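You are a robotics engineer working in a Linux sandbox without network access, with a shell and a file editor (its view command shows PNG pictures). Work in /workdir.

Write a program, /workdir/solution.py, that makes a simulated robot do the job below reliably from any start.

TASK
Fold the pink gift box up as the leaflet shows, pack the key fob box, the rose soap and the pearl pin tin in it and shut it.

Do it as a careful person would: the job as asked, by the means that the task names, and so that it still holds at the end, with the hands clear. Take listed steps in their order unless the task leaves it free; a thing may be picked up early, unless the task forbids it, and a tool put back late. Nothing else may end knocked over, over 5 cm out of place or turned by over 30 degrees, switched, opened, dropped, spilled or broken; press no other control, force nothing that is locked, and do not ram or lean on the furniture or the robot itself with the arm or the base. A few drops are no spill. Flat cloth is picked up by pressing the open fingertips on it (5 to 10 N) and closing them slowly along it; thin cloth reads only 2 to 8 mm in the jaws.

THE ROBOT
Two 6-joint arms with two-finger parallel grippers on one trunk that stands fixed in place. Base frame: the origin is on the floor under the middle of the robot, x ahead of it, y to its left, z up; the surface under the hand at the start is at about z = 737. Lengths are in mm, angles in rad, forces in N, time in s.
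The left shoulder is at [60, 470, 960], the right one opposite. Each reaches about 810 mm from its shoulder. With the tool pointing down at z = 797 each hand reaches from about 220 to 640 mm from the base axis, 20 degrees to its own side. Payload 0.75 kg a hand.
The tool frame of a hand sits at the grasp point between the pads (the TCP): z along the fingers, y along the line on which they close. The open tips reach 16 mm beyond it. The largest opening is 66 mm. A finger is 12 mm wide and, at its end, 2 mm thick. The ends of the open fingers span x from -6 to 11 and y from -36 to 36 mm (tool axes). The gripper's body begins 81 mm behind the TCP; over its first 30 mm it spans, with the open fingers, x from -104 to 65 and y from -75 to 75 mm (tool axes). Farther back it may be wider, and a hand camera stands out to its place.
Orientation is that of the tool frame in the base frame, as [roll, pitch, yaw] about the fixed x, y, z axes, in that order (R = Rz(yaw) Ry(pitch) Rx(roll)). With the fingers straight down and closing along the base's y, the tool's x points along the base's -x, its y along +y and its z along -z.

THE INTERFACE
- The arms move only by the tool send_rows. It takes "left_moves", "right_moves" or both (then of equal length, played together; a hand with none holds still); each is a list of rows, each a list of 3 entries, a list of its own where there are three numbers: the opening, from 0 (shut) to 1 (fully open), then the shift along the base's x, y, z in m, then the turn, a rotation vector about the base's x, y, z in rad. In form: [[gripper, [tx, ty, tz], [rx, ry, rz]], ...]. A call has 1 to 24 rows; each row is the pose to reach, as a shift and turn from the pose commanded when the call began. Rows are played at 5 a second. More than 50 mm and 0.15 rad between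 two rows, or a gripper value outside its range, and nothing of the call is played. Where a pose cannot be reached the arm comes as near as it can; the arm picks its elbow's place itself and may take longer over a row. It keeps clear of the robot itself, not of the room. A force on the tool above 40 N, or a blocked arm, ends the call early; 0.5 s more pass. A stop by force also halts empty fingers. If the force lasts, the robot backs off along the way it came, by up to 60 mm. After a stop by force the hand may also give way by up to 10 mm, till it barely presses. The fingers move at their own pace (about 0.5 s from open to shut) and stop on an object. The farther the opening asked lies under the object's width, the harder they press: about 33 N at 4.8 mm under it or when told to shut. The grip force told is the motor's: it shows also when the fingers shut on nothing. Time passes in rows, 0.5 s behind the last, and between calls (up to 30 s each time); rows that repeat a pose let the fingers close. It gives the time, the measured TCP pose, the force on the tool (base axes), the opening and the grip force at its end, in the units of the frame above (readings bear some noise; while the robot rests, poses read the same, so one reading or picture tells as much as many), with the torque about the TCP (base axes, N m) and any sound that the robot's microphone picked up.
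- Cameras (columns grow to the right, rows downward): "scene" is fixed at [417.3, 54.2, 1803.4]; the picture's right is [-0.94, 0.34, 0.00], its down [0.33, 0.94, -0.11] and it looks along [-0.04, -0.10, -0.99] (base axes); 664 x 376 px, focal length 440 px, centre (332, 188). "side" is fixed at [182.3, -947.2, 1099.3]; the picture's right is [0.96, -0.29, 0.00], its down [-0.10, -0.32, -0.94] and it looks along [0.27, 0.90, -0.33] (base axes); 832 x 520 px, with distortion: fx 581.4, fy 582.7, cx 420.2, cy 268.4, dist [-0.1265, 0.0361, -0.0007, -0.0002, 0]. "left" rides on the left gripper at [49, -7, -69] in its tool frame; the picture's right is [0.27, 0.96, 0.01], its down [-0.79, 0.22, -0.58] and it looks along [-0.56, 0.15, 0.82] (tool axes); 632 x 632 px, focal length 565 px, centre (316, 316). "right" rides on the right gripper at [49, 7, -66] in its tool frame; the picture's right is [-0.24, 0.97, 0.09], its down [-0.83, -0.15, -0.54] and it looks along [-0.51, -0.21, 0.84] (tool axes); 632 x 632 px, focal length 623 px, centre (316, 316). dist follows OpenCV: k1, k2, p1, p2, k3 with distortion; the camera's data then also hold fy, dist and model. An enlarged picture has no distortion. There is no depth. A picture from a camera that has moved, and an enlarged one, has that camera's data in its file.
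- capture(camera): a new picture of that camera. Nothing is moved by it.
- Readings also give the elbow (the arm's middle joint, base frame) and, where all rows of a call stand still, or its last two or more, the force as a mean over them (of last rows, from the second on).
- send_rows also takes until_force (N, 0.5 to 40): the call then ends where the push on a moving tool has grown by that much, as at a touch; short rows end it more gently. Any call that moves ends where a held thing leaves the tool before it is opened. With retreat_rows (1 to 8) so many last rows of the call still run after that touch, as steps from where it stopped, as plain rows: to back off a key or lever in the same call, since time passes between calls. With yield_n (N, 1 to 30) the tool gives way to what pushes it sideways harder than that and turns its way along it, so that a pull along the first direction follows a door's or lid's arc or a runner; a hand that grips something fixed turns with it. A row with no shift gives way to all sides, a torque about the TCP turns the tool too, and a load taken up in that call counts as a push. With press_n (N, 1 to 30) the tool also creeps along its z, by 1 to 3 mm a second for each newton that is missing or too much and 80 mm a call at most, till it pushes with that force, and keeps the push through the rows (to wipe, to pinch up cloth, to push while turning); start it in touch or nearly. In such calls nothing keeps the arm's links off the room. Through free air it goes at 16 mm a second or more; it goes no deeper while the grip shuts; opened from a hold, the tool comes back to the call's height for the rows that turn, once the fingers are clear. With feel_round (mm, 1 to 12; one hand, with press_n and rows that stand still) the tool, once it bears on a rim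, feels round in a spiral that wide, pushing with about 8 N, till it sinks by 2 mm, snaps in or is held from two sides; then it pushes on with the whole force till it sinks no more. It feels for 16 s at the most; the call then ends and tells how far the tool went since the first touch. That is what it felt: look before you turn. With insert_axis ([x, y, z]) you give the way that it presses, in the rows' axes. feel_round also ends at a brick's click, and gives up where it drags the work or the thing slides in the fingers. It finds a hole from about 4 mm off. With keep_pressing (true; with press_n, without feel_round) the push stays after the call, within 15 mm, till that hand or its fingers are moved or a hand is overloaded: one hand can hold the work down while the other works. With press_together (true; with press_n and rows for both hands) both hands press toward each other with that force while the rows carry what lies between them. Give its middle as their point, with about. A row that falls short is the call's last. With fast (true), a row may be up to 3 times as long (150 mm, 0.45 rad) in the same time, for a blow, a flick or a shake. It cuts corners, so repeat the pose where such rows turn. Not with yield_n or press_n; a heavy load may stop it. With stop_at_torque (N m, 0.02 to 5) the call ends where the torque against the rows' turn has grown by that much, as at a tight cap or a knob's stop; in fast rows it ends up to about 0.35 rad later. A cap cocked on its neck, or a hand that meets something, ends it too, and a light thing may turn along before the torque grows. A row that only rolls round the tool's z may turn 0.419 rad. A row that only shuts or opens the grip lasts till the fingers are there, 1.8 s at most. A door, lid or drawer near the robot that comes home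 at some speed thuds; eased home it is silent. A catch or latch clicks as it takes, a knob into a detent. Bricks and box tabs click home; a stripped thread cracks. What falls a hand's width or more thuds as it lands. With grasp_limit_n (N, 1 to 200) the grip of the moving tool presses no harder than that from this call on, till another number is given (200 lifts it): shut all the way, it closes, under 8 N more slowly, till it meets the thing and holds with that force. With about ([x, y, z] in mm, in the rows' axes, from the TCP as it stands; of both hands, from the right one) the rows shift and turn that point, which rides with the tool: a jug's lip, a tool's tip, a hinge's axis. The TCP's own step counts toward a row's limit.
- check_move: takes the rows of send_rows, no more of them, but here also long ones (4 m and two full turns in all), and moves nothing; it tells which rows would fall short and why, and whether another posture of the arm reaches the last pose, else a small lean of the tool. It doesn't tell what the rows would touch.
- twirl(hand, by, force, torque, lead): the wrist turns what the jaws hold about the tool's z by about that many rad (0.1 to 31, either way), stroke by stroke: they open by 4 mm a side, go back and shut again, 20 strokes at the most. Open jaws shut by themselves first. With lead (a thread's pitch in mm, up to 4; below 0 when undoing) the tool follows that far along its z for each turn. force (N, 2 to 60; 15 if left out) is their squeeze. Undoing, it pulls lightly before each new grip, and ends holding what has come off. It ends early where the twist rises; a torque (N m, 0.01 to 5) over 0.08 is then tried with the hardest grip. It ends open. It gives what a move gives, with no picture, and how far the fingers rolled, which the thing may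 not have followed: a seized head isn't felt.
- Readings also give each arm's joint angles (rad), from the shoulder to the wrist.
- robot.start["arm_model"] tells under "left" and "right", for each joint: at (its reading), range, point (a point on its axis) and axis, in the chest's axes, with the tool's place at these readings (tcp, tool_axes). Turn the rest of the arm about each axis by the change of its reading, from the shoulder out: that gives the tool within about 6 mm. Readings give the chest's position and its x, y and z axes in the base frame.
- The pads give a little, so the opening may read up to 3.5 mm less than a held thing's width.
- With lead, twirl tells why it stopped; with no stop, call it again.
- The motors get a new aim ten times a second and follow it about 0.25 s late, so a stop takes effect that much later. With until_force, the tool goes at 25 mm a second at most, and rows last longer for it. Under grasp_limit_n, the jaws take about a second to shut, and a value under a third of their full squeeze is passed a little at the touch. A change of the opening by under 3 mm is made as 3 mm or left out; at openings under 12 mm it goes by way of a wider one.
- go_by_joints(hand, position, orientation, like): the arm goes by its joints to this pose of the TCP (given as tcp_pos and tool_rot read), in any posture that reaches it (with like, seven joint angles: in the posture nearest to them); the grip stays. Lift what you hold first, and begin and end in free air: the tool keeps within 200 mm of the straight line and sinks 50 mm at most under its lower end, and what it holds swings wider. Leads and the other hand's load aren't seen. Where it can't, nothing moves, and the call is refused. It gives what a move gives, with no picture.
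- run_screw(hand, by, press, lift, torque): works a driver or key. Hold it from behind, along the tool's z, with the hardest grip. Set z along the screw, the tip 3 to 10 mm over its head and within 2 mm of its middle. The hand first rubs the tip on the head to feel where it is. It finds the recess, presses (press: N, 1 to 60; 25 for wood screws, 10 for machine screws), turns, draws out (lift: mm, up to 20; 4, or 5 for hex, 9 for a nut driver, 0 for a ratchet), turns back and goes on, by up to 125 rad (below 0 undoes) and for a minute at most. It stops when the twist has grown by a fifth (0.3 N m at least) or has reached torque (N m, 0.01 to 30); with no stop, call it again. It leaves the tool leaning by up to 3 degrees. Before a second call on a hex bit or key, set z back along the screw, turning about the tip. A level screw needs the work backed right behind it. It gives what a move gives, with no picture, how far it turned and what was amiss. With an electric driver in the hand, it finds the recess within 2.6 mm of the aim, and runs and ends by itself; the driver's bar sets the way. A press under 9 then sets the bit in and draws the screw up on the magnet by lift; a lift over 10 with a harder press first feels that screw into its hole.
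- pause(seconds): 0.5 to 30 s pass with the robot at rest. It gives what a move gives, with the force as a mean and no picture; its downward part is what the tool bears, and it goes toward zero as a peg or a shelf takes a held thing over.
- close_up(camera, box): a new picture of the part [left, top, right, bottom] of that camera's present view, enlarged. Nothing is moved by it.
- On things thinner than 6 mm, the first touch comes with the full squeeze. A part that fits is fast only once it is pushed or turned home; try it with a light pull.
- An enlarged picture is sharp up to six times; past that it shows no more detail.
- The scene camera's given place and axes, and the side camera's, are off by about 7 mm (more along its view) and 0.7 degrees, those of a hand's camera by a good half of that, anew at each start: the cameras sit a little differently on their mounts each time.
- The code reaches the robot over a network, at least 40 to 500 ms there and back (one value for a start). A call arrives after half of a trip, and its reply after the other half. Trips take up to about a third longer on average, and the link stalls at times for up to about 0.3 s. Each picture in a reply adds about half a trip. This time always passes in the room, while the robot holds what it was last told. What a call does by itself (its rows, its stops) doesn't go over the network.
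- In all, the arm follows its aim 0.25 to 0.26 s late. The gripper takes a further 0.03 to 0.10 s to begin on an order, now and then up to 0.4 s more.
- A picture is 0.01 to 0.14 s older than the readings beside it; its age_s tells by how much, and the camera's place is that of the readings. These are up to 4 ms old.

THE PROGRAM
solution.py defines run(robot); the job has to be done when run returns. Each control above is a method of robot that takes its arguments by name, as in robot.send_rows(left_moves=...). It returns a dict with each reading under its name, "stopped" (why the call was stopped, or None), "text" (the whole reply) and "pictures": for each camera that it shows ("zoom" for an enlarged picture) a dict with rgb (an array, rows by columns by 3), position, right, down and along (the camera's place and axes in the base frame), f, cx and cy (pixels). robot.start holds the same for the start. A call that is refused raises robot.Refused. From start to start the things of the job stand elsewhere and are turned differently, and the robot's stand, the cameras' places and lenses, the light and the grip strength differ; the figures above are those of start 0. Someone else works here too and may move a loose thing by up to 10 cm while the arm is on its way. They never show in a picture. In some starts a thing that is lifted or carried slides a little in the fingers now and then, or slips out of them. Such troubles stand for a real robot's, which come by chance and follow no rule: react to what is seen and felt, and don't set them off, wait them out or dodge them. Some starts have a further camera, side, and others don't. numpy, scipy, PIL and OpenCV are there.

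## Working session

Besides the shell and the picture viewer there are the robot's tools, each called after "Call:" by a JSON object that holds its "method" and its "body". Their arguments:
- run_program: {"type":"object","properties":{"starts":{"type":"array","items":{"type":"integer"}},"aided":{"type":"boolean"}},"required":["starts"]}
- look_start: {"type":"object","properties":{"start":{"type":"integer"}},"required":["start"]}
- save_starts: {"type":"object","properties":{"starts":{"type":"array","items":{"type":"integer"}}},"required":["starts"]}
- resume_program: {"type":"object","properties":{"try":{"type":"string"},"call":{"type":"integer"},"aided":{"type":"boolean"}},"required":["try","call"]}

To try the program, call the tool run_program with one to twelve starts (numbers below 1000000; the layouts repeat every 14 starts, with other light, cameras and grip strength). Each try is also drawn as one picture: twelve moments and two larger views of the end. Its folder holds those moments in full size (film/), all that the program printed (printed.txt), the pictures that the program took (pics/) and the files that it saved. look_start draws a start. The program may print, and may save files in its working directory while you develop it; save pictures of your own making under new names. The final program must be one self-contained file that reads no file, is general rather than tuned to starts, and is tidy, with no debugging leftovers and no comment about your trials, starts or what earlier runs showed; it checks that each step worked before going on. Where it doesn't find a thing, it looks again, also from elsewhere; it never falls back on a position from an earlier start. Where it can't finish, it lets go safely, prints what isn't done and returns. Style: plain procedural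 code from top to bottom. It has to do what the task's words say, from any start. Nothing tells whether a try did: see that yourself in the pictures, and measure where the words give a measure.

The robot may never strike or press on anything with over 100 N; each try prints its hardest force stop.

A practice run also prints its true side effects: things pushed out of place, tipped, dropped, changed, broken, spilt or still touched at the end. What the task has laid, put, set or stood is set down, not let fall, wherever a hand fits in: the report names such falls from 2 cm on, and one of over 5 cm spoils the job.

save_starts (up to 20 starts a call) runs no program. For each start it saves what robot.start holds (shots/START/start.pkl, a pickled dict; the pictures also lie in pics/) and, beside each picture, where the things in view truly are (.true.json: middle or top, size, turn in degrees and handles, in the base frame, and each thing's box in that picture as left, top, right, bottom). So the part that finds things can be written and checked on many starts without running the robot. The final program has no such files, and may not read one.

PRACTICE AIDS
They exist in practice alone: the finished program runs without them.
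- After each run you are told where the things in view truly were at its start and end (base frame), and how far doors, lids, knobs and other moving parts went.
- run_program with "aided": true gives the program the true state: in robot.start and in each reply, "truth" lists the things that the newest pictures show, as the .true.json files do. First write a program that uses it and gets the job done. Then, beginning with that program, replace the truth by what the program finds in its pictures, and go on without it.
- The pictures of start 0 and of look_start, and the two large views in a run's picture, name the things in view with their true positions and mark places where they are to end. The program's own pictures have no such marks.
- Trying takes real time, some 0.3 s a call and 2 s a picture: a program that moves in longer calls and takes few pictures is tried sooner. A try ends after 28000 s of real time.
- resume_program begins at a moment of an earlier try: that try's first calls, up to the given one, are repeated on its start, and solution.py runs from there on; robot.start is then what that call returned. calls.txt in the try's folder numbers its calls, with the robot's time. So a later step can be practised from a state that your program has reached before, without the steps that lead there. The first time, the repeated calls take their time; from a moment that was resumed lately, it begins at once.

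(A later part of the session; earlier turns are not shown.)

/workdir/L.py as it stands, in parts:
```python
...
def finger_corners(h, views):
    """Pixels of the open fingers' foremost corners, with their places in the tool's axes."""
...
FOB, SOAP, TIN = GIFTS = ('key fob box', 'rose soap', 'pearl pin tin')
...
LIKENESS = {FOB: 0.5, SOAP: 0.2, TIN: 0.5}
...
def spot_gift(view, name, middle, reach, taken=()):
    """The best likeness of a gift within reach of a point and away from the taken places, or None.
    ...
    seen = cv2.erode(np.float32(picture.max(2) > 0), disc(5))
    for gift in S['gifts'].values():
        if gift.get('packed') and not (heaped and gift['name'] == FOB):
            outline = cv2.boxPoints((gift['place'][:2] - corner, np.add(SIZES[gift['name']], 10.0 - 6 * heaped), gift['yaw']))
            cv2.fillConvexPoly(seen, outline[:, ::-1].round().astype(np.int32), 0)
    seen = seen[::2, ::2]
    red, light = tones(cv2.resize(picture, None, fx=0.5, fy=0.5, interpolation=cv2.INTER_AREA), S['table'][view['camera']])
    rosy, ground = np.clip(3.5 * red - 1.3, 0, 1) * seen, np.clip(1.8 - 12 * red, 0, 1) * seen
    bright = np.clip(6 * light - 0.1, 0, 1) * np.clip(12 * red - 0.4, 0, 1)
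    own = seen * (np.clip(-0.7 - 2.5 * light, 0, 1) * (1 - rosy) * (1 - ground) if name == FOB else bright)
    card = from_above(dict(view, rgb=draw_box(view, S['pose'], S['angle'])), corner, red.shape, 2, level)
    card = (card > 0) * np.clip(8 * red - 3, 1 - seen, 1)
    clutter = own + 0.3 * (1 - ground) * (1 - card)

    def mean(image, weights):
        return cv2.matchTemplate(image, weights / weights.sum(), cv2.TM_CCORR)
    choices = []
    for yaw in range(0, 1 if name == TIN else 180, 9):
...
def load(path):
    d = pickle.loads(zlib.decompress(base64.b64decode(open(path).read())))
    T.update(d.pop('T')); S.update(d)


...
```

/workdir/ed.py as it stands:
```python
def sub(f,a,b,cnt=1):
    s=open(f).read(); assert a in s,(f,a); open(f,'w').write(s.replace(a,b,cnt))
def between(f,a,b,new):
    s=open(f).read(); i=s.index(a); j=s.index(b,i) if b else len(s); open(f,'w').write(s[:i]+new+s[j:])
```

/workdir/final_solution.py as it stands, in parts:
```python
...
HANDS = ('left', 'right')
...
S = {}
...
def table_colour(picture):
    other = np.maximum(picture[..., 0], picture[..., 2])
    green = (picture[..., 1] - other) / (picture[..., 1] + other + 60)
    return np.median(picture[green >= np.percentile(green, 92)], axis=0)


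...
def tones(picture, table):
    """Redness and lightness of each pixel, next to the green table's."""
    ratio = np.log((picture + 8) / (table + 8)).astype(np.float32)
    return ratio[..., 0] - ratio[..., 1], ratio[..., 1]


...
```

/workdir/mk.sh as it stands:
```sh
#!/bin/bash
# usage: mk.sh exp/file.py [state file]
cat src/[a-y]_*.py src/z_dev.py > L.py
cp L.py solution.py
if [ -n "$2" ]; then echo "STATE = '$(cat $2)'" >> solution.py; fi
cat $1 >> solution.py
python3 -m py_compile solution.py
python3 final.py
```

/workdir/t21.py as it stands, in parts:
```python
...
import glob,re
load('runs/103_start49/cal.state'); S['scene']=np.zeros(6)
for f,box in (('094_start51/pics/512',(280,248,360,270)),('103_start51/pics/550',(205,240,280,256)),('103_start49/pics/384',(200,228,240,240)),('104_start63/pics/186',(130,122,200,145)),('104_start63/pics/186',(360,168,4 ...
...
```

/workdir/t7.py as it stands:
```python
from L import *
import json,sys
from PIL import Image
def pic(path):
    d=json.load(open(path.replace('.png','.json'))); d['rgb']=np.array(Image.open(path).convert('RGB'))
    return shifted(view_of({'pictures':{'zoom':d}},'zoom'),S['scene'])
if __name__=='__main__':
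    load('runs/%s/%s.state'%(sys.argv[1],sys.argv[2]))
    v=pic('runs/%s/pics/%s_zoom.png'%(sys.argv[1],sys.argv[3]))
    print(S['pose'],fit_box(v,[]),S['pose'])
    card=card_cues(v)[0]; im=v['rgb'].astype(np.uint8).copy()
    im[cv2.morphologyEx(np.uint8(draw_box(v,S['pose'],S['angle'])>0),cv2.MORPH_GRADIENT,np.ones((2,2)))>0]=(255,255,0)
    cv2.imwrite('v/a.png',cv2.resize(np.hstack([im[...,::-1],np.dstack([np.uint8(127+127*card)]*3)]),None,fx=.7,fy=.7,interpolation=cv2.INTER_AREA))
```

View /workdir/v/a.png

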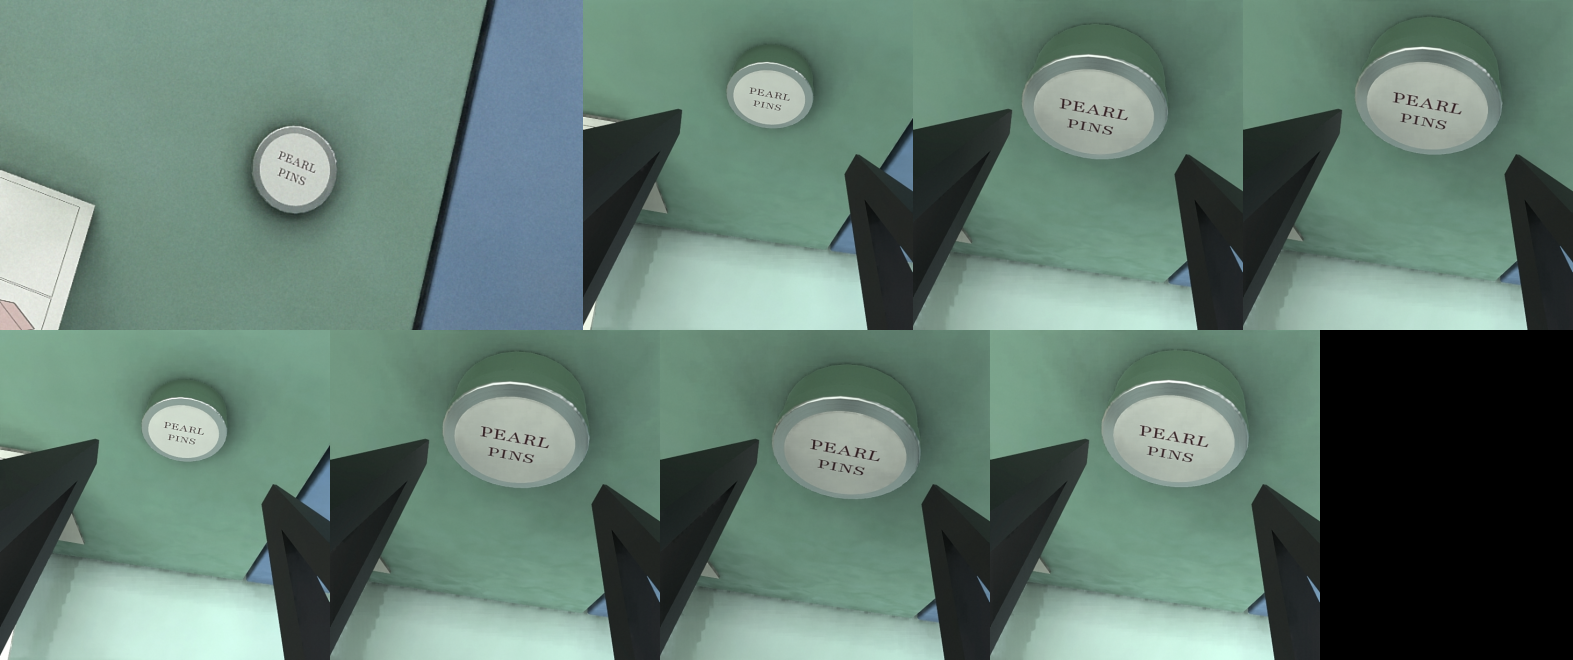

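```bash
cd /workdir && cat src/d_cal.py | sed -n 60,203p; cat exp/m1.py; sed -n 1,157p src/z_dev.py | grep -n "def \|SAVED"
```

```text
def fit_camera(view, pose, reaches, doubt):
    """The change of a camera that lays the blank's rim on the picture, and how many points then fit."""
    points, along, outward = blank_edges(pose)
    change, fitting = np.zeros(6), 0
    for reach in reaches:
        found, uv, n = find_edges(shifted(view, change), points, along, outward, reach)

        def misses(c):
            miss = np.sum((project(shifted(view, c), points[found]) - uv[found]) * n[found], 1) * 6 / reach
            return np.r_[np.sign(miss) * np.sqrt(np.log1p(miss**2)), c / doubt]
        result = least_squares(misses, change, max_nfev=25)
        change, fitting = result.x, np.sum(np.abs(result.fun[:-6]) < 1)
    return change, fitting if fitting > 0.85 * found.sum() else 0


def spot_blank(table):
    """Rough pose (x, y, z, yaw in degrees) of the flat blank, from as many pictures as it takes."""
    step, corner, pink = 5, np.array([-100, -750]), np.zeros((230, 290))
    for view in search_views():
        pink = np.clip(pink + pinkness(from_above(view, corner, pink.shape, step, table)) / 0.06, -0.5, 1).astype(np.float32)
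        choices = []
        for yaw in range(0, 360, 3):
            shape = at(*(BLANK - [0, 70]).T, pose=np.array([0, 0, 0, yaw]))[:, 1::-1] / step + 62
            inside = cv2.fillPoly(np.zeros((125, 125), np.float32), [shape.round().astype(np.int32)], 1)
            match = cv2.matchTemplate(pink, 2 * inside - cv2.dilate(inside, np.ones((9, 9))), cv2.TM_CCORR) / inside.sum()
            middle = corner + (np.array(np.unravel_index(match.argmax(), match.shape)) + 62) * step
            choices.append((match.max(), np.r_[at(0, -70, pose=np.r_[middle, table, yaw]), yaw]))
        likeness, pose = max(choices, key=lambda c: c[0])
        if likeness > 0.55:
            return pose
    raise RuntimeError('the flat box is not to be seen')


def find_blank(table):
    """Pose of the flat blank as the scene camera has it, and the picture that shows it."""
    pose = spot_blank(table)
    view = scene_view(at(*BLANK.T, pose=pose))
    for reach in (14, 8, 4):
        found, uv, n = find_edges(view, *blank_edges(pose), reach)
        flat = (blank_edges(pose)[0][found] - pose[:3]) @ turn(Z, pose[3])

        def misses(p):
            return np.sum((project(view, at(*flat.T, pose=np.insert(p, 2, table))) - uv[found]) * n[found], 1)
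        pose = np.insert(least_squares(misses, np.delete(pose, 2), loss='cauchy', f_scale=reach / 4).x, 2, table)
    return pose, view


def calibration_poses(h):
    """Poses, leaning and rolled in various ways, from which a hand's camera looks at the blank."""
    view = view_of(S['robot'].start, h)
    p, R = read_pose(h, S['robot'].start)
    place, look = R.T @ (view['place'] - p), R.T @ view['axes'] @ unit([0, -0.22, 1])
    end = min((-100, 130), key=lambda y: np.linalg.norm(at(0, y) - SHOULDER[h]))
    poses = []
    for ahead, aside, roll in ((0.1, 0, 0), (0.6, 0.4, 50), (0.1, -0.4, 70), (0.7, -0.1, 0), (0.1, 0.4, -50), (0.5, -0.4, -70)):
        choices = []
        for x in (-60, 0, 60):
            for y in (0.6 * end, end, 1.4 * end):
                out = heading(h, at(x, y))
                R = frame(ahead * out + aside * cross(Z, out) - Z, turn(Z, roll) @ -out)
                tip = at(x, y) - R @ (look * 270 + place - TIP)
                tip[2] = max(tip[2], S['pose'][2] + 110)
                off_blank = max(0, abs((tip - at(0, 0)) @ way(1, 0)) - 60) / 100
                choices.append((strain(h, tip, R) + off_blank + max(0, 330 - tip[0]) / 70 + abs(y - end) / 300, tip, R))
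        cost, tip, R = min(choices, key=lambda c: c[0])
        if strain(h, tip, R) < 1 and tip[0] > 260:
            poses.append((tip, R))
    return poses


def finger_corners(h, views):
    """Pixels of the open fingers' foremost corners, with their places in the tool's axes."""
    brightest = np.max([v['rgb'].max(2) for v in views], 0)
    dark = cv2.morphologyEx((brightest < 0.55 * np.median(brightest[:150])).astype(np.uint8), cv2.MORPH_OPEN, np.ones((3, 3)))
    S['fingers'][h] = cv2.dilate(dark, np.ones((11, 11))).astype(np.float32)
    mounted = dict(views[0], place=S['mount'][h][0], axes=S['mount'][h][1])
    pixels = np.argwhere(dark)[:, ::-1]
    pairs = []
    for side in (-1, 1):
        corner = TIP + [5, side * (OPENING / 2 + 0.4), 0]
        uv = project(mounted, corner)
        onward = sum(unit(uv - project(mounted, corner + d)) for d in ([-1, 0, 0], [0.15, 0.6 * side, -1]))
        near = pixels[np.linalg.norm(pixels - uv, axis=1) < 110]
        if len(near) > 200:
            found = near[np.argsort(near @ onward)[-3:]].mean(0)
            if np.all(np.abs(found - mounted['centre']) < mounted['centre'] - 6):
                pairs.append((corner, found))
    return pairs


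def calibrate(pose, scene):
    """Look at the blank with both hands, and find the errors of the joints and of all cameras."""
    sights, corners = {}, {}
    for h in HANDS:
        views = []
        for tip, R in calibration_poses(h):
            swing({h: (tip, R)}, grip=1.0)
            views.append(hand_view(h))
        park(h)
        corners[h], sights[h] = finger_corners(h, views), []
        S['table'][h] = table_colour(np.array([view['rgb'][::4, ::4] for view in views]))
        for view in views:
            view['hidden'] = S['fingers'][h]
            fits = [fit_camera(view, pose, reaches + (18, 10, 6, 4), np.repeat([12, 3], 3)) for reaches in ((100, 70, 50, 30), (60, 30))]
            change, fitting = max(fits, key=lambda f: f[1])
            if fitting > 60:
                sights[h].append(shifted(view, change))
        if len(sights[h]) < 3:
            raise RuntimeError('the %s hand does not see the flat box well' % h)

    def unpack(v):
        arms = dict(zip(HANDS, v[4:].reshape(2, 12)))
        mounts = {h: (S['mount'][h][0] + a[6:9], rot(np.radians(a[9:])) @ S['mount'][h][1]) for h, a in arms.items()}
        return pose + v[:4], {h: np.radians(a[:6]) for h, a in arms.items()}, mounts

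    def misses(v):
        true_pose, offsets, mounts = unpack(v)
        spin = turn(Z, v[3])
        out = [v / np.r_[12, 12, 5, 0.8, np.tile([1.8, 1.2, 1.2, 2.5, 2, 2.5, 5, 5, 5, 0.4, 0.4, 0.4], 2)]]
        for h in HANDS:
            place, axes = mounts[h]
            for view in sights[h]:
                p, R = fk(h, view['joints'] + offsets[h])
                seen = spin @ view['axes'] @ axes.T
                out.append(true_pose[:3] + spin @ (view['place'] - pose[:3]) - seen @ place - p)
                out.append(np.degrees(rvec(seen @ R.T)) / 0.4)
            for corner, uv in corners[h]:
                out.append((project(dict(sights[h][0], place=place, axes=axes), corner) - uv) / 2.5)
        return np.concatenate(out)
    result = least_squares(misses, np.zeros(28), loss='soft_l1', f_scale=2)
    S['pose'], S['offset'], S['mount'] = unpack(result.x)
    S['debug'] = result.x, result.fun[28:], {h: (len(sights[h]), len(corners[h])) for h in HANDS}  # DEV
    spin = turn(Z, result.x[3])
    moved = np.r_[S['pose'][:3] + spin @ (scene['place'] - pose[:3]) - scene['place'], 0, 0, result.x[3]]
    points = blank_edges(S['pose'])
    found, uv, n = find_edges(shifted(scene, moved), *points, 6)

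    def scene_misses(c):
        miss = np.sum((project(shifted(scene, c), points[0][found]) - uv[found]) * n[found], 1)
        return np.r_[miss, c / np.repeat([8, 0.7], 3)]
    S['scene'] = S['scene'] + least_squares(scene_misses, moved, loss='soft_l1').x




def run(robot):
    if 'STATE' in globals(): restore(robot)
    else: dev_begin(robot); S['done'] = []
    for name, step in zip('cal slid lifted sides ears front lid fob soap tin shut'.split(), STEPS):
        if name not in S['done']:
            try:
                if not attempt(*step): break
            except Exception:
                import traceback; print(traceback.format_exc()); break
            S['done'].append(name); save(name)
            if name == globals().get('LAST'): break
    print('END', S['done'][-1:], 'fails', S.get('fails', 0), {k: round(v) for k, v in SPENT.items()}, round(time.process_time())); print(' ' * 3000, '.')
11:    def __init__(self, robot, n=0):
13:    def eat(self, r):
20:    def __getattr__(self, k):
21:        def f(**kw):
28:def true_pose():
35:def local(p):
39:def tr(tag='', *hands):
52:def save(name):
57:    print('SAVED', name, 'call', d['n'])
60:def restore(robot):
69:def dev_begin(robot):
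78:def mark_truth():
85:def side(p=None, r=130):
91:def top(p=None, r=130):
96:def load(path):
101:def qs(h, p, R):
105:def G(h):
109:def prologue(robot):
120:def peek(h, p, r=20):
127:def gift_note(g, before=None):
139:def look(*panels):
152:def failure(e):
```

```bash
cd /workdir && cat > t22.py <<'E'
from t7 import *
import glob
from multiprocessing import Pool
S['scene']=np.zeros(6)
def one(d):
    out=d[5:]+': '
    fs=sorted(glob.glob(d+'/pics/*_left.png')+glob.glob(d+'/pics/*_right.png'))
    num=lambda f:int(f.split('/')[-1].split('_')[0]); hand=lambda f:f.split('_')[-1][:-4]
    tab={h:table_colour(np.array([pic(f)['rgb'][::4,::4] for f in fs if hand(f)==h and 0<num(f)<34])) for h in HANDS}
    for f in [f for f in fs if num(f)>=34][-int(sys.argv[2]):-1]:
        v=pic(f); t=tab[hand(f)]; red,light=tones(v['rgb'],t)
        m=np.zeros(red.shape,bool); m[60:330,200:500]=1
        lab=m&(red>0.12)&(red<0.45)&(light>-0.1)
        g=(red<0.07)&(light>-0.7)&(light<0.2)&m
        out+=' | %d lab %.2f gr %.2f'%(num(f),np.percentile(light[lab],60) if lab.any() else 9,np.median(light[g]) if g.any() else 9)
    return out
print('\n'.join(Pool(4).map(one,sorted(glob.glob(sys.argv[1])))))
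E
python3 t22.py runs/108_start731204 17; python3 t22.py 'runs/10[478]_*' 3
```

```text
108_start731204:  | 541 lab 0.15 gr -0.20 | 544 lab 0.05 gr -0.41 | 550 lab 0.23 gr -0.12 | 553 lab 0.06 gr -0.37 | 560 lab 0.19 gr -0.17 | 563 lab 0.06 gr -0.41 | 569 lab 0.23 gr -0.12 | 572 lab 0.03 gr -0.43 | 578 lab 0.19 gr -0.16 | 581 lab 0.02 gr -0.42 | 587 lab 0.23 gr -0.12 | 591 lab 0.06 gr -0.37 | 602 lab 0.15 gr -0.20 | 605 lab 0.00 gr -0.46 | 611 lab 0.19 gr -0.16 | 614 lab 0.13 gr -0.30
104_start56:  | 521 lab 0.37 gr 0.02 | 524 lab 0.19 gr -0.18
104_start57:  | 573 lab 0.47 gr -0.12 | 576 lab 0.20 gr -0.35
104_start58:  | 470 lab 0.39 gr 0.01 | 473 lab 0.27 gr -0.31
104_start59:  | 512 lab 0.36 gr -0.09 | 515 lab 0.21 gr -0.27
104_start63:  | 170 lab 0.05 gr -0.05 | 172 lab 9.00 gr -0.03
104_start65:  | 546 lab 0.38 gr -0.13 | 549 lab 0.31 gr -0.32
107_start1002:  | 532 lab 0.55 gr -0.11 | 535 lab 0.28 gr -0.35
107_start1003:  | 544 lab 0.59 gr 0.03 | 547 lab 0.59 gr -0.16
107_start1013:  | 498 lab 0.56 gr -0.06 | 501 lab 0.47 gr -0.03
107_start60:  | 478 lab 0.40 gr 0.00 | 481 lab 0.32 gr -0.23
107_start61:  | 489 lab 0.59 gr -0.00 | 492 lab 0.52 gr 0.01
107_start62:  | 519 lab 0.51 gr -0.10 | 522 lab 0.49 gr -0.16
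107_start63:  | 658 lab 0.40 gr -0.20 | 661 lab 0.27 gr -0.31
107_start66:  | 488 lab 0.58 gr 0.09 | 491 lab 0.50 gr 0.11
108_start67:  | 531 lab 0.42 gr -0.07 | 534 lab 0.29 gr -0.13
108_start68:  | 474 lab 0.33 gr -0.11 | 477 lab 0.24 gr -0.23
108_start69:  | 520 lab 0.61 gr 0.07 | 523 lab 0.55 gr -0.22
108_start70:  | 521 lab 0.52 gr -0.07 | 524 lab 0.27 gr -0.28
108_start71:  | 517 lab 0.31 gr 0.03 | 520 lab 0.31 gr -0.12
108_start72:  | 483 lab 0.56 gr 0.11 | 486 lab 0.44 gr 0.08
108_start73:  | 508 lab 0.24 gr -0.11 | 511 lab 0.17 gr -0.00
108_start731204:  | 611 lab 0.19 gr -0.16 | 614 lab 0.13 gr -0.30
108_start77:  | 561 lab 0.20 gr -0.14 | 564 lab 0.10 gr -0.26
108_start918273:  | 529 lab 0.55 gr 0.09 | 532 lab 0.32 gr 0.01
```

```bash
cd /workdir && cp L.py Lold.py && cp -r src src_bak_108 && python3 - <<'E'
from ed import *
sub('src/h_gift.py',"""    bright = np.clip(6 * light - 0.1, 0, 1) * np.clip(12 * red - 0.4, 0, 1)
""","""    shade = min(0, np.median(np.r_[0, light[ground > 0.9]])) if view['camera'] in HANDS else 0  # it is darker under a hand
    bright = np.clip(6 * light - 5 * shade - 0.1, 0, 1) * np.clip(12 * red - 0.4, 0, 1)
""",1)
E
./mk.sh exp/m1.py; cp final_107.py solution.py
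cat > t23.py <<'E'
from t7 import *
import glob,L,Lold,io,contextlib
from multiprocessing import Pool
load('runs/103_start49/cal.state'); S['scene']=np.zeros(6); S['pose']=np.array([356,14,737.,180]); Lold.S=S
S['angle']={k:90. for k in S['angle']}
for M in (L,Lold): M.LIKENESS.update({g:-9 for g in GIFTS})
def one(d):
    out=d[5:].replace('start','')+':'
    fs=sorted(glob.glob(d+'/pics/*_left.png')+glob.glob(d+'/pics/*_right.png'))
    num=lambda f:int(f.split('/')[-1].split('_')[0]); hand=lambda f:f.split('_')[-1][:-4]
    for h in HANDS:
        vs=[pic(f) for f in fs if hand(f)==h and 0<num(f)<34]
        S['table'][h]=table_colour(np.array([v['rgb'][::4,::4] for v in vs])); finger_corners(h,vs)
    rows=[]
    for f in [f for f in fs if num(f)>=34][:-1]:
        v=dict(pic(f),camera=hand(f),hidden=S['fingers'][hand(f)])
        ray=v['axes']@np.r_[(np.array([330,190])-v['centre'])/v['f'],1]; mid=v['place']+ray*(750-v['place'][2])/ray[2]; mid[2]=737
        if v['place'][2]>1000: continue
        r={g:[M.spot_gift(v,g,mid,40) for M in (Lold,L)] for g in GIFTS}
        g=FOB if r[FOB][0]['score']>0.3 else SOAP if max(x['score'] for x in r[SOAP])>max(x['score'] for x in r[TIN])-0.25 else TIN
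        if g!=FOB:
            a,b=r[g]; rows.append((g==TIN,a['score'],b['score'],np.linalg.norm(a['place']-b['place'])))
            if min(rows[-1][1:3])<0.42 or rows[-1][3]>1.5: out+=' %d%s %.2f>%.2f d%.0f'%(num(f),g[-3:],*rows[-1][1:])
    return out,rows
r=Pool(4).map(one,sorted(glob.glob('runs/10[3478]_*')))
print('\n'.join(x[0] for x in r if not x[0].endswith(':')))
a=np.array(sum((x[1] for x in r),[]))
for k in (0,1): print(k,(a[:,0]==k).sum(),(100*np.percentile(a[a[:,0]==k,1:],[0,5,25,50,100],axis=0)).T)
E
python3 t23.py
```

```text
103_46: 34oap -0.13>-0.20 d52 38tin 0.02>0.14 d8 41oap -0.08>-0.08 d0
103_47: 35oap -0.28>-0.33 d5 43oap -0.29>-0.29 d0
103_48: 35oap -0.21>-0.21 d0 43tin 0.21>0.21 d0
103_49: 35oap -0.50>-0.50 d0 39oap -0.50>-0.50 d0
103_51: 34oap -0.63>-0.63 d0 37oap -0.61>-0.61 d0 511oap 0.36>0.59 d0
103_54: 35oap -0.19>-0.20 d42 38oap -0.22>-0.22 d0
104_56: 36oap -0.26>-0.26 d0 40oap -0.39>-0.39 d0 504oap 0.31>0.31 d0
104_57: 37oap -0.23>-0.29 d75 40oap -0.24>-0.21 d3
104_58: 37oap -0.42>-0.42 d0 40oap -0.47>-0.47 d0
104_59: 36oap -0.45>-0.45 d0 40oap -0.28>-0.28 d0 464oap 0.05>0.07 d0
104_63: 37tin 0.25>0.25 d0
104_65: 35oap -0.50>-0.23 d10 39oap -0.21>-0.18 d11 42oap -0.13>-0.00 d2 86oap 0.22>0.45 d0
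107_1002: 36tin 0.10>0.10 d0 39tin 0.16>0.16 d0
107_1003: 36tin -0.06>-0.06 d0 39oap -0.19>-0.19 d0
107_1013: 36tin -0.21>-0.21 d0
107_60: 35oap -0.24>-0.24 d0 38oap -0.18>-0.18 d0 428oap -0.02>-0.02 d0
107_61: 36oap -0.17>-0.17 d0 40oap -0.14>-0.14 d0
107_62: 37oap -0.08>-0.08 d0 39oap -0.00>-0.00 d0
107_63: 151oap 0.07>0.08 d0
107_66: 34oap -0.17>-0.12 d43 38oap -0.09>-0.10 d27 42oap -0.07>-0.09 d79
108_67: 36oap -0.03>-0.03 d0 40oap -0.05>-0.05 d0
108_68: 36oap -0.21>-0.20 d0 39oap -0.45>-0.40 d13
108_69: 35oap -0.01>-0.01 d0 57oap -0.04>-0.04 d0
108_70: 34oap -0.19>-0.19 d0 37oap -0.21>-0.38 d63 41oap -0.21>-0.21 d0
108_71: 35oap -0.49>-0.49 d0 38oap -0.34>-0.34 d0
108_72: 35oap -0.14>-0.14 d0 39oap -0.14>-0.14 d0
108_73: 35oap -0.27>-0.27 d0 39oap -0.19>-0.19 d0 42oap -0.06>-0.06 d0
108_731204: 36oap -0.45>-0.45 d0 544tin 0.10>0.79 d0 553tin 0.10>0.81 d0 563tin 0.11>0.77 d0 572tin 0.03>0.72 d0 581tin 0.03>0.79 d0 591tin 0.13>0.81 d0 605tin 0.00>0.75 d0
108_77: 34oap -0.34>-0.34 d0 38oap -0.25>-0.25 d0 105oap 0.25>0.60 d0 523oap -0.01>0.31 d0 564tin 0.30>0.43 d0
108_918273: 35oap -0.21>-0.21 d0 38oap -0.38>-0.38 d0
0 150 [[ -63.3  -45.3  -16.2   63.7  116.5]
 [ -63.3  -43.7  -16.4   64.6  116.5]
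 [   0.     0.     0.     0.  7873.1]]
1 102 [[-20.6   3.8  65.9  83.6  99.9]
 [-20.6  21.2  78.4  89.  100. ]
 [  0.    0.    0.    0.  805. ]]
```

```bash
cd /workdir && python3 - <<'E'
import glob,cv2,numpy as np
ims=[]
for r,n in (('104_start59',464),('107_start60',428),('107_start63',151),('108_start69',57),('108_start77',523),('108_start77',564),('104_start56',504),('104_start65',86)):
    im=cv2.resize(cv2.imread(glob.glob('runs/%s/pics/%03d_*.png'%(r,n))[0]),(330,330),interpolation=cv2.INTER_AREA); cv2.putText(im,'%s %d'%(r,n),(4,14),0,.45,(0,255,255)); ims.append(im)
    print(r,[f.split('/')[-1][:-4] for f in sorted(glob.glob('runs/%s/pics/*t.png'%r)) if int(f.split('/')[-1][:3])>43])
cv2.imwrite('v/a.png',np.vstack([np.hstack(ims[:4]),np.hstack(ims[4:])]))
E
```

```text
104_start59 ['441_left', '444_left', '461_left', '464_left', '475_left', '478_left', '492_left', '495_left', '512_left', '515_left', '566_left']
107_start60 ['425_left', '428_left', '436_left', '439_left', '457_left', '461_left', '478_left', '481_left', '530_left']
107_start63 ['049_left', '052_left', '054_left', '064_left', '067_left', '069_left', '077_right', '080_right', '099_left', '101_left', '104_left', '112_left', '116_left', '135_left', '137_left', '139_left', '147_right', '151_right', '161_left', '163_left', '165_left', '589_left', '591_left', '593_left', '596_left', '599_left', '617_right', '620_right', '636_right', '639_right', '658_right', '661_right', '712_left']
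108_start69 ['054_left', '057_left', '071_left', '074_left', '479_left', '482_left', '499_left', '502_left', '520_left', '523_left', '573_left']
108_start77 ['054_right', '057_right', '077_left', '081_left', '101_right', '105_right', '498_left', '501_left', '520_right', '523_right', '539_right', '542_right', '561_right', '564_right', '615_left']
108_start77 ['054_right', '057_right', '077_left', '081_left', '101_right', '105_right', '498_left', '501_left', '520_right', '523_right', '539_right', '542_right', '561_right', '564_right', '615_left']
104_start56 ['058_left', '061_left', '080_left', '084_left', '481_left', '484_left', '501_left', '504_left', '521_left', '524_left', '573_left']
104_start65 ['059_left', '063_left', '083_left', '086_left', '498_left', '501_left', '521_left', '524_left', '546_left', '549_left', '602_right']
```

View /workdir/v/a.png

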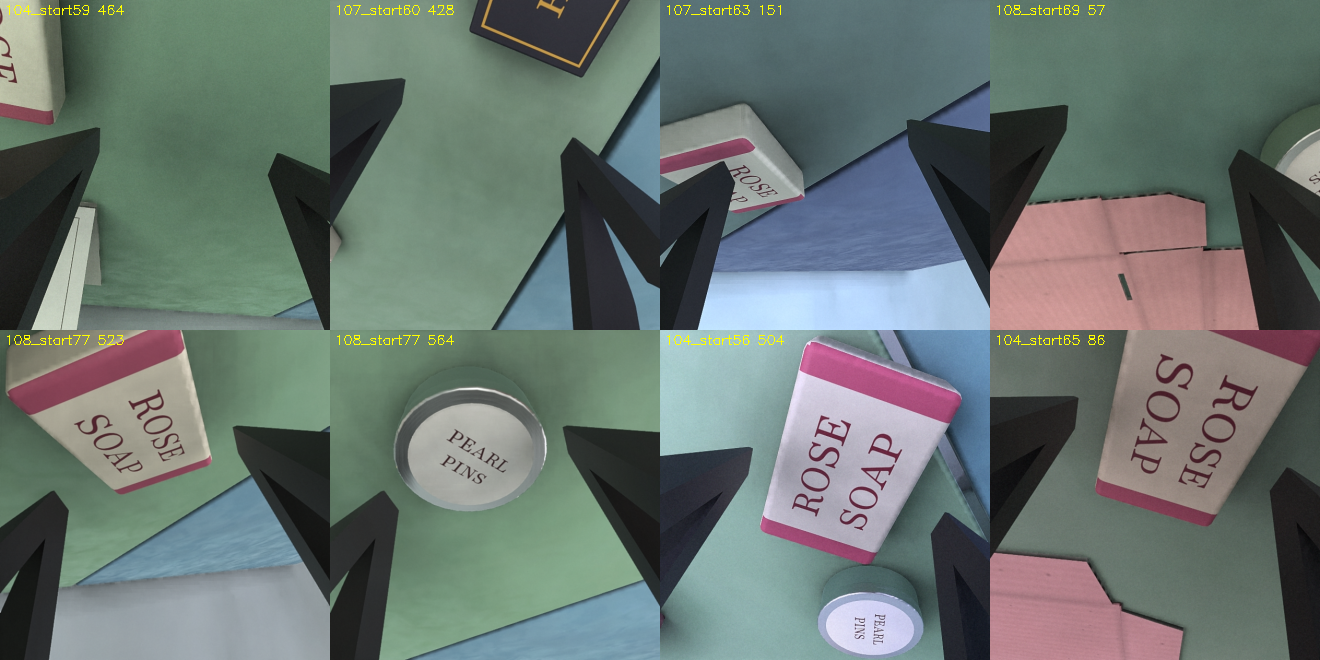

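```bash
cd /workdir && python3 - <<'E'
from ed import *
sub('src/h_gift.py',"""    shade = min(0, np.median(np.r_[0, light[ground > 0.9]])) if view['camera'] in HANDS else 0  # it is darker under a hand
    bright = np.clip(6 * light - 5 * shade - 0.1, 0, 1) * np.clip(12 * red - 0.4, 0, 1)
""","""    shade = 0.08 - min(0, np.median(np.r_[0, light[ground > 0.9]])) if view['camera'] in HANDS else 0  # it is darker under a hand
    bright = np.clip(6 * (light + shade) - 0.1, 0, 1) * np.clip(12 * red - 0.4, 0, 1)
""",1)
E
./mk.sh exp/m1.py; cp final_107.py solution.py; sed -i 's/num(f)>=34/num(f)>=44/; s/0<num(f)<34/0<num(f)<44/; s/<0.42/<0.5/' t23.py; python3 t23.py; grep -n "def lock_front" -B125 -A40 src/f_fold.py | sed -n 1,175p | cut -d- -f2- 
```

```text
103_49: 106oap 0.47>0.55 d0
103_51: 511oap 0.36>0.58 d0
104_56: 61tin 0.48>0.76 d0 504oap 0.31>0.60 d0
104_59: 464oap 0.05>0.09 d2
104_65: 86oap 0.22>0.61 d0 524oap 0.45>0.61 d0
107_60: 428oap -0.02>-0.02 d0
107_63: 151oap 0.07>0.07 d0
108_68: 457oap 0.48>0.59 d0
108_69: 57oap -0.04>-0.04 d0
108_731204: 544tin 0.10>0.92 d0 553tin 0.10>0.93 d0 563tin 0.11>0.90 d0 572tin 0.03>0.88 d0 581tin 0.03>0.93 d0 591tin 0.13>0.93 d0 605tin 0.00>0.91 d0 614tin 0.43>0.92 d0
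108_77: 105oap 0.39>0.61 d1 523oap 0.13>0.68 d0 564tin 0.45>0.75 d0
108_918273: 511oap 0.49>0.49 d0
0 98 [[ -3.7  20.4  65.2  87.8 116.5]
 [ -3.7  54.4  69.7  95.1 118.5]
 [  0.    0.    0.    0.4 165.1]]
1 95 [[  0.3  10.7  73.   84.3  99.9]
 [ 70.9  76.3  87.5  93.  100. ]
 [  0.    0.    0.    0.1  75.9]]
    for sx, x, y in ((near_side(), 395, 30), (-near_side(), 365, 45)):
        if under(45, ('side', sx)):
            hold_box(front, -115, 9, station(x, -20))
            raise_flap(rear, ('side', sx), at(86.5 * sx, y), 53)
            S['angle']['side', sx] = 62
            let_go(rear)
            let_go(front, 1)
            park(*HANDS)
            look(*SIDES)
    require(not under(45, *SIDES), 'a side does not stay up')


def square_sides():
    """Press the sides that lean outward further over."""
    front, rear = roles()
    look(*SIDES, *EARS)
    for least, angle in ((87, 149.5), (86, 154.5)):
        if under(least, *SIDES):
            hold_box(front, -115, 14, station(370, -20))
            for _, sx in under(least, *SIDES):
                S['angle'].update({('ear', sx, 1): -25, ('ear', sx, -1): -25})
                press_over(rear, sx, angle)
                S['angle']['side', sx] = 90
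            let_go(front, 1)
            park(*HANDS)
            look(*SIDES, *EARS)
    require(not under(82, *SIDES), 'a side does not stand upright')


def fold_ears():
    """Twist the ears that do not yet stand across the tray."""
    look(*SIDES, *EARS)
    for angle in (162, 172):
        for h, sy, y in zip(roles(), (-1, 1), (118, -120)):
            if ears := under(78, ('ear', 1, sy), ('ear', -1, sy)):
                hold_box(OTHER[h], y, 9, station(365, -5), 25)
                for ear in ears:
                    fold_ear(h, ear, angle)
                let_go(OTHER[h], 1)
                park(*HANDS)
                look(*SIDES, *EARS)
    require(not under(74, *EARS), 'an ear does not stay in')


def on_wall(angle, r):
    """The point of the front wall that lies r from its crease."""
    return [-81.6, 1.5] + polar(r, 180 - angle)


def lift_front(h):
    """Crease the inner wall and lift the front wall by it, so that a finger fits under that."""
    raise_flap(h, 'inner', at(0, -141.2), 51.3)
    push(h, *[to(at(0, *on_wall(a, 57) + [0, 4]), turn(way(-1, 0), 5 + a / 5) @ aim(h)[1]) for a in range(0, 65, 8)], rest=4)
    if in_box(tip_now(h))[1] < -115:
        push(h, aim(h)[0] + way(0, 9, -2), rest=4)
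    tr('lifted', h)  # DEV
    S['angle'].update(front=21, top=15, inner=50)
    push(h, to(grip=0.6), to(), at(0, -125, 115), speed=120)
    park(h)
    look('front', 'inner')


def roll_front(h):
    """Raise the front wall, roll the inner wall over the ears, and end pinching both walls."""
    out = way(0, -1)
    crease = cross(out, Z)

    def between(outer, inner=None):
        gap = polar(46, 52) if inner is None else np.subtract(inner, outer)
        lean = turn(crease, -np.degrees(np.arctan2(gap[1], gap[0])))
        return to(at(-15 * near_side(), *outer + gap / 2), lean @ R, np.linalg.norm(gap) / OPENING)
    R = rocking_axes(h, at(-15 * near_side(), -81.6, 30), out, (-52, -25, 5))
    hover(h, *between((-205, 90))[:3], height=0)
    move(h, between((-198, 22)))
    push(h, *[between(on_wall(wall, 42) - polar(2, 90 - wall)) for wall in (25, 37, 50, 65, 78, 89)])
    for outer, inner in (((-89, 42), (-51, 70)), ((-95, 48), (-50, 61)), ((-95, 46), (-50, 53)), ((-93, 40), (-52, 45)),
                         ((-91, 36), (-53, 41)), ((-90, 33), (-55, 37)), ((-89, 30), (-57, 33)), ((-88, 27), (-60, 29)),
                         ((-86, 22), (-66, 23))):
        insist(h, between(outer, inner))
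        require(effort(h)[2] > -24, 'the inner wall does not go down between the sides')
    tr('rolled' + G(h) + str(effort(h)), h)  # DEV
    relax(h)
    push(h, between((-78.4, 20), (-78.3, 20)), rest=4)
    for force in (6, 10, 14):
        push(h, to(force=-force * Z), rest=4)
        if width(h) < 11:
            break
    S['angle'].update(front=90, top=81, inner=99)
    tr('pinched' + G(h), h)  # DEV
    require(6 < width(h) < 13, 'the fingers do not hold the double wall')


def click_tabs(front, rear):
    """Press on the fold of the pinched front wall till its tabs click into their slots."""
    near = near_side()
    swing({rear: (at(80 * near, 10, 110), frame(way(-0.3 * near, -0.5, -1), way(0.3 * near, -1)))}, 0)
    push(front, to(grip=0, force=-3 * Z), rest=4, grasp_limit_n=7)
    look()

    def fold(z):
        return at(69 * near, in_box(tip_now(front))[1] + 2.5, z)
    move(rear, fold(85))
    move(rear, fold(66))
    height = 60
    for stroke in range(24):
        height = min(height, in_box(tip_now(rear))[2])
        if S['clicks'] or felt(rear) > 33 or height < 49:
            break
        if squeeze(front) > 12:
            push(front, to(grip=0, force=-3 * Z), grasp_limit_n=6.9 - stroke / 100)
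        insist(rear, fold(height - 4.5))
        if not S['clicks'] and felt(rear) > 18:
            push(rear, to(), rest=10)
        tr('   press' + G(front), rear, front)  # DEV
    for grip in (0.2, 0, 0.2):
        if not S['clicks']:
            push(front, to(grip=grip, force=-3 * Z), rest=6, grasp_limit_n=200)
    tr('click %d' % S['clicks'] + G(front), rear)  # DEV
    relax(rear)
    push(rear, fold(110) + way(15 * near, 40))
    push(front, to(grip=0, force=-8 * Z), rest=3, grasp_limit_n=200)
    park(rear)
    require(S['clicks'], 'the tabs do not click')


389:def lock_front():
    """Make the double front wall. The front hand goes on holding it."""
    front, rear = roles()
    if not S['clicks']:
        if S['angle']['front'] > 60:
            S['angle'].update(front=48, top=33, inner=74)
        look('front', 'inner')
        hold_box(rear, 110, 10, station(370, -8), 30)
        for _ in range(2):
            if under(15.5, 'front'):
                lift_front(front)
                draw_back(rear, station(374, -8))
        roll_front(front)
        let_go(rear, 1)
        click_tabs(front, rear)
```

```bash
cd /workdir && ./mk.sh exp/m1.py; cp final_solution.py solution.py && diff final_107.py solution.py; python3 -c "import solution" && grep -n "open(\|truth\|pickle\|imwrite\|DEV\|print(" solution.py
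```

```text
1368c1368,1369
<     bright = np.clip(6 * light - 0.1, 0, 1) * np.clip(12 * red - 0.4, 0, 1)
---
>     shade = 0.08 - min(0, np.median(np.r_[0, light[ground > 0.9]])) if view['camera'] in HANDS else 0  # it is darker under a hand
>     bright = np.clip(6 * (light + shade) - 0.1, 0, 1) * np.clip(12 * red - 0.4, 0, 1)
1877:            print('Withdrawing the %s hand: %s' % (h, trouble))
1887:            print('Could not %s: %s' % (label, trouble))
1902:            print('Not done: ' + '; '.join(step[0] for step in STEPS[number:]))
1904:    print('The box is folded, packed and shut.')
```

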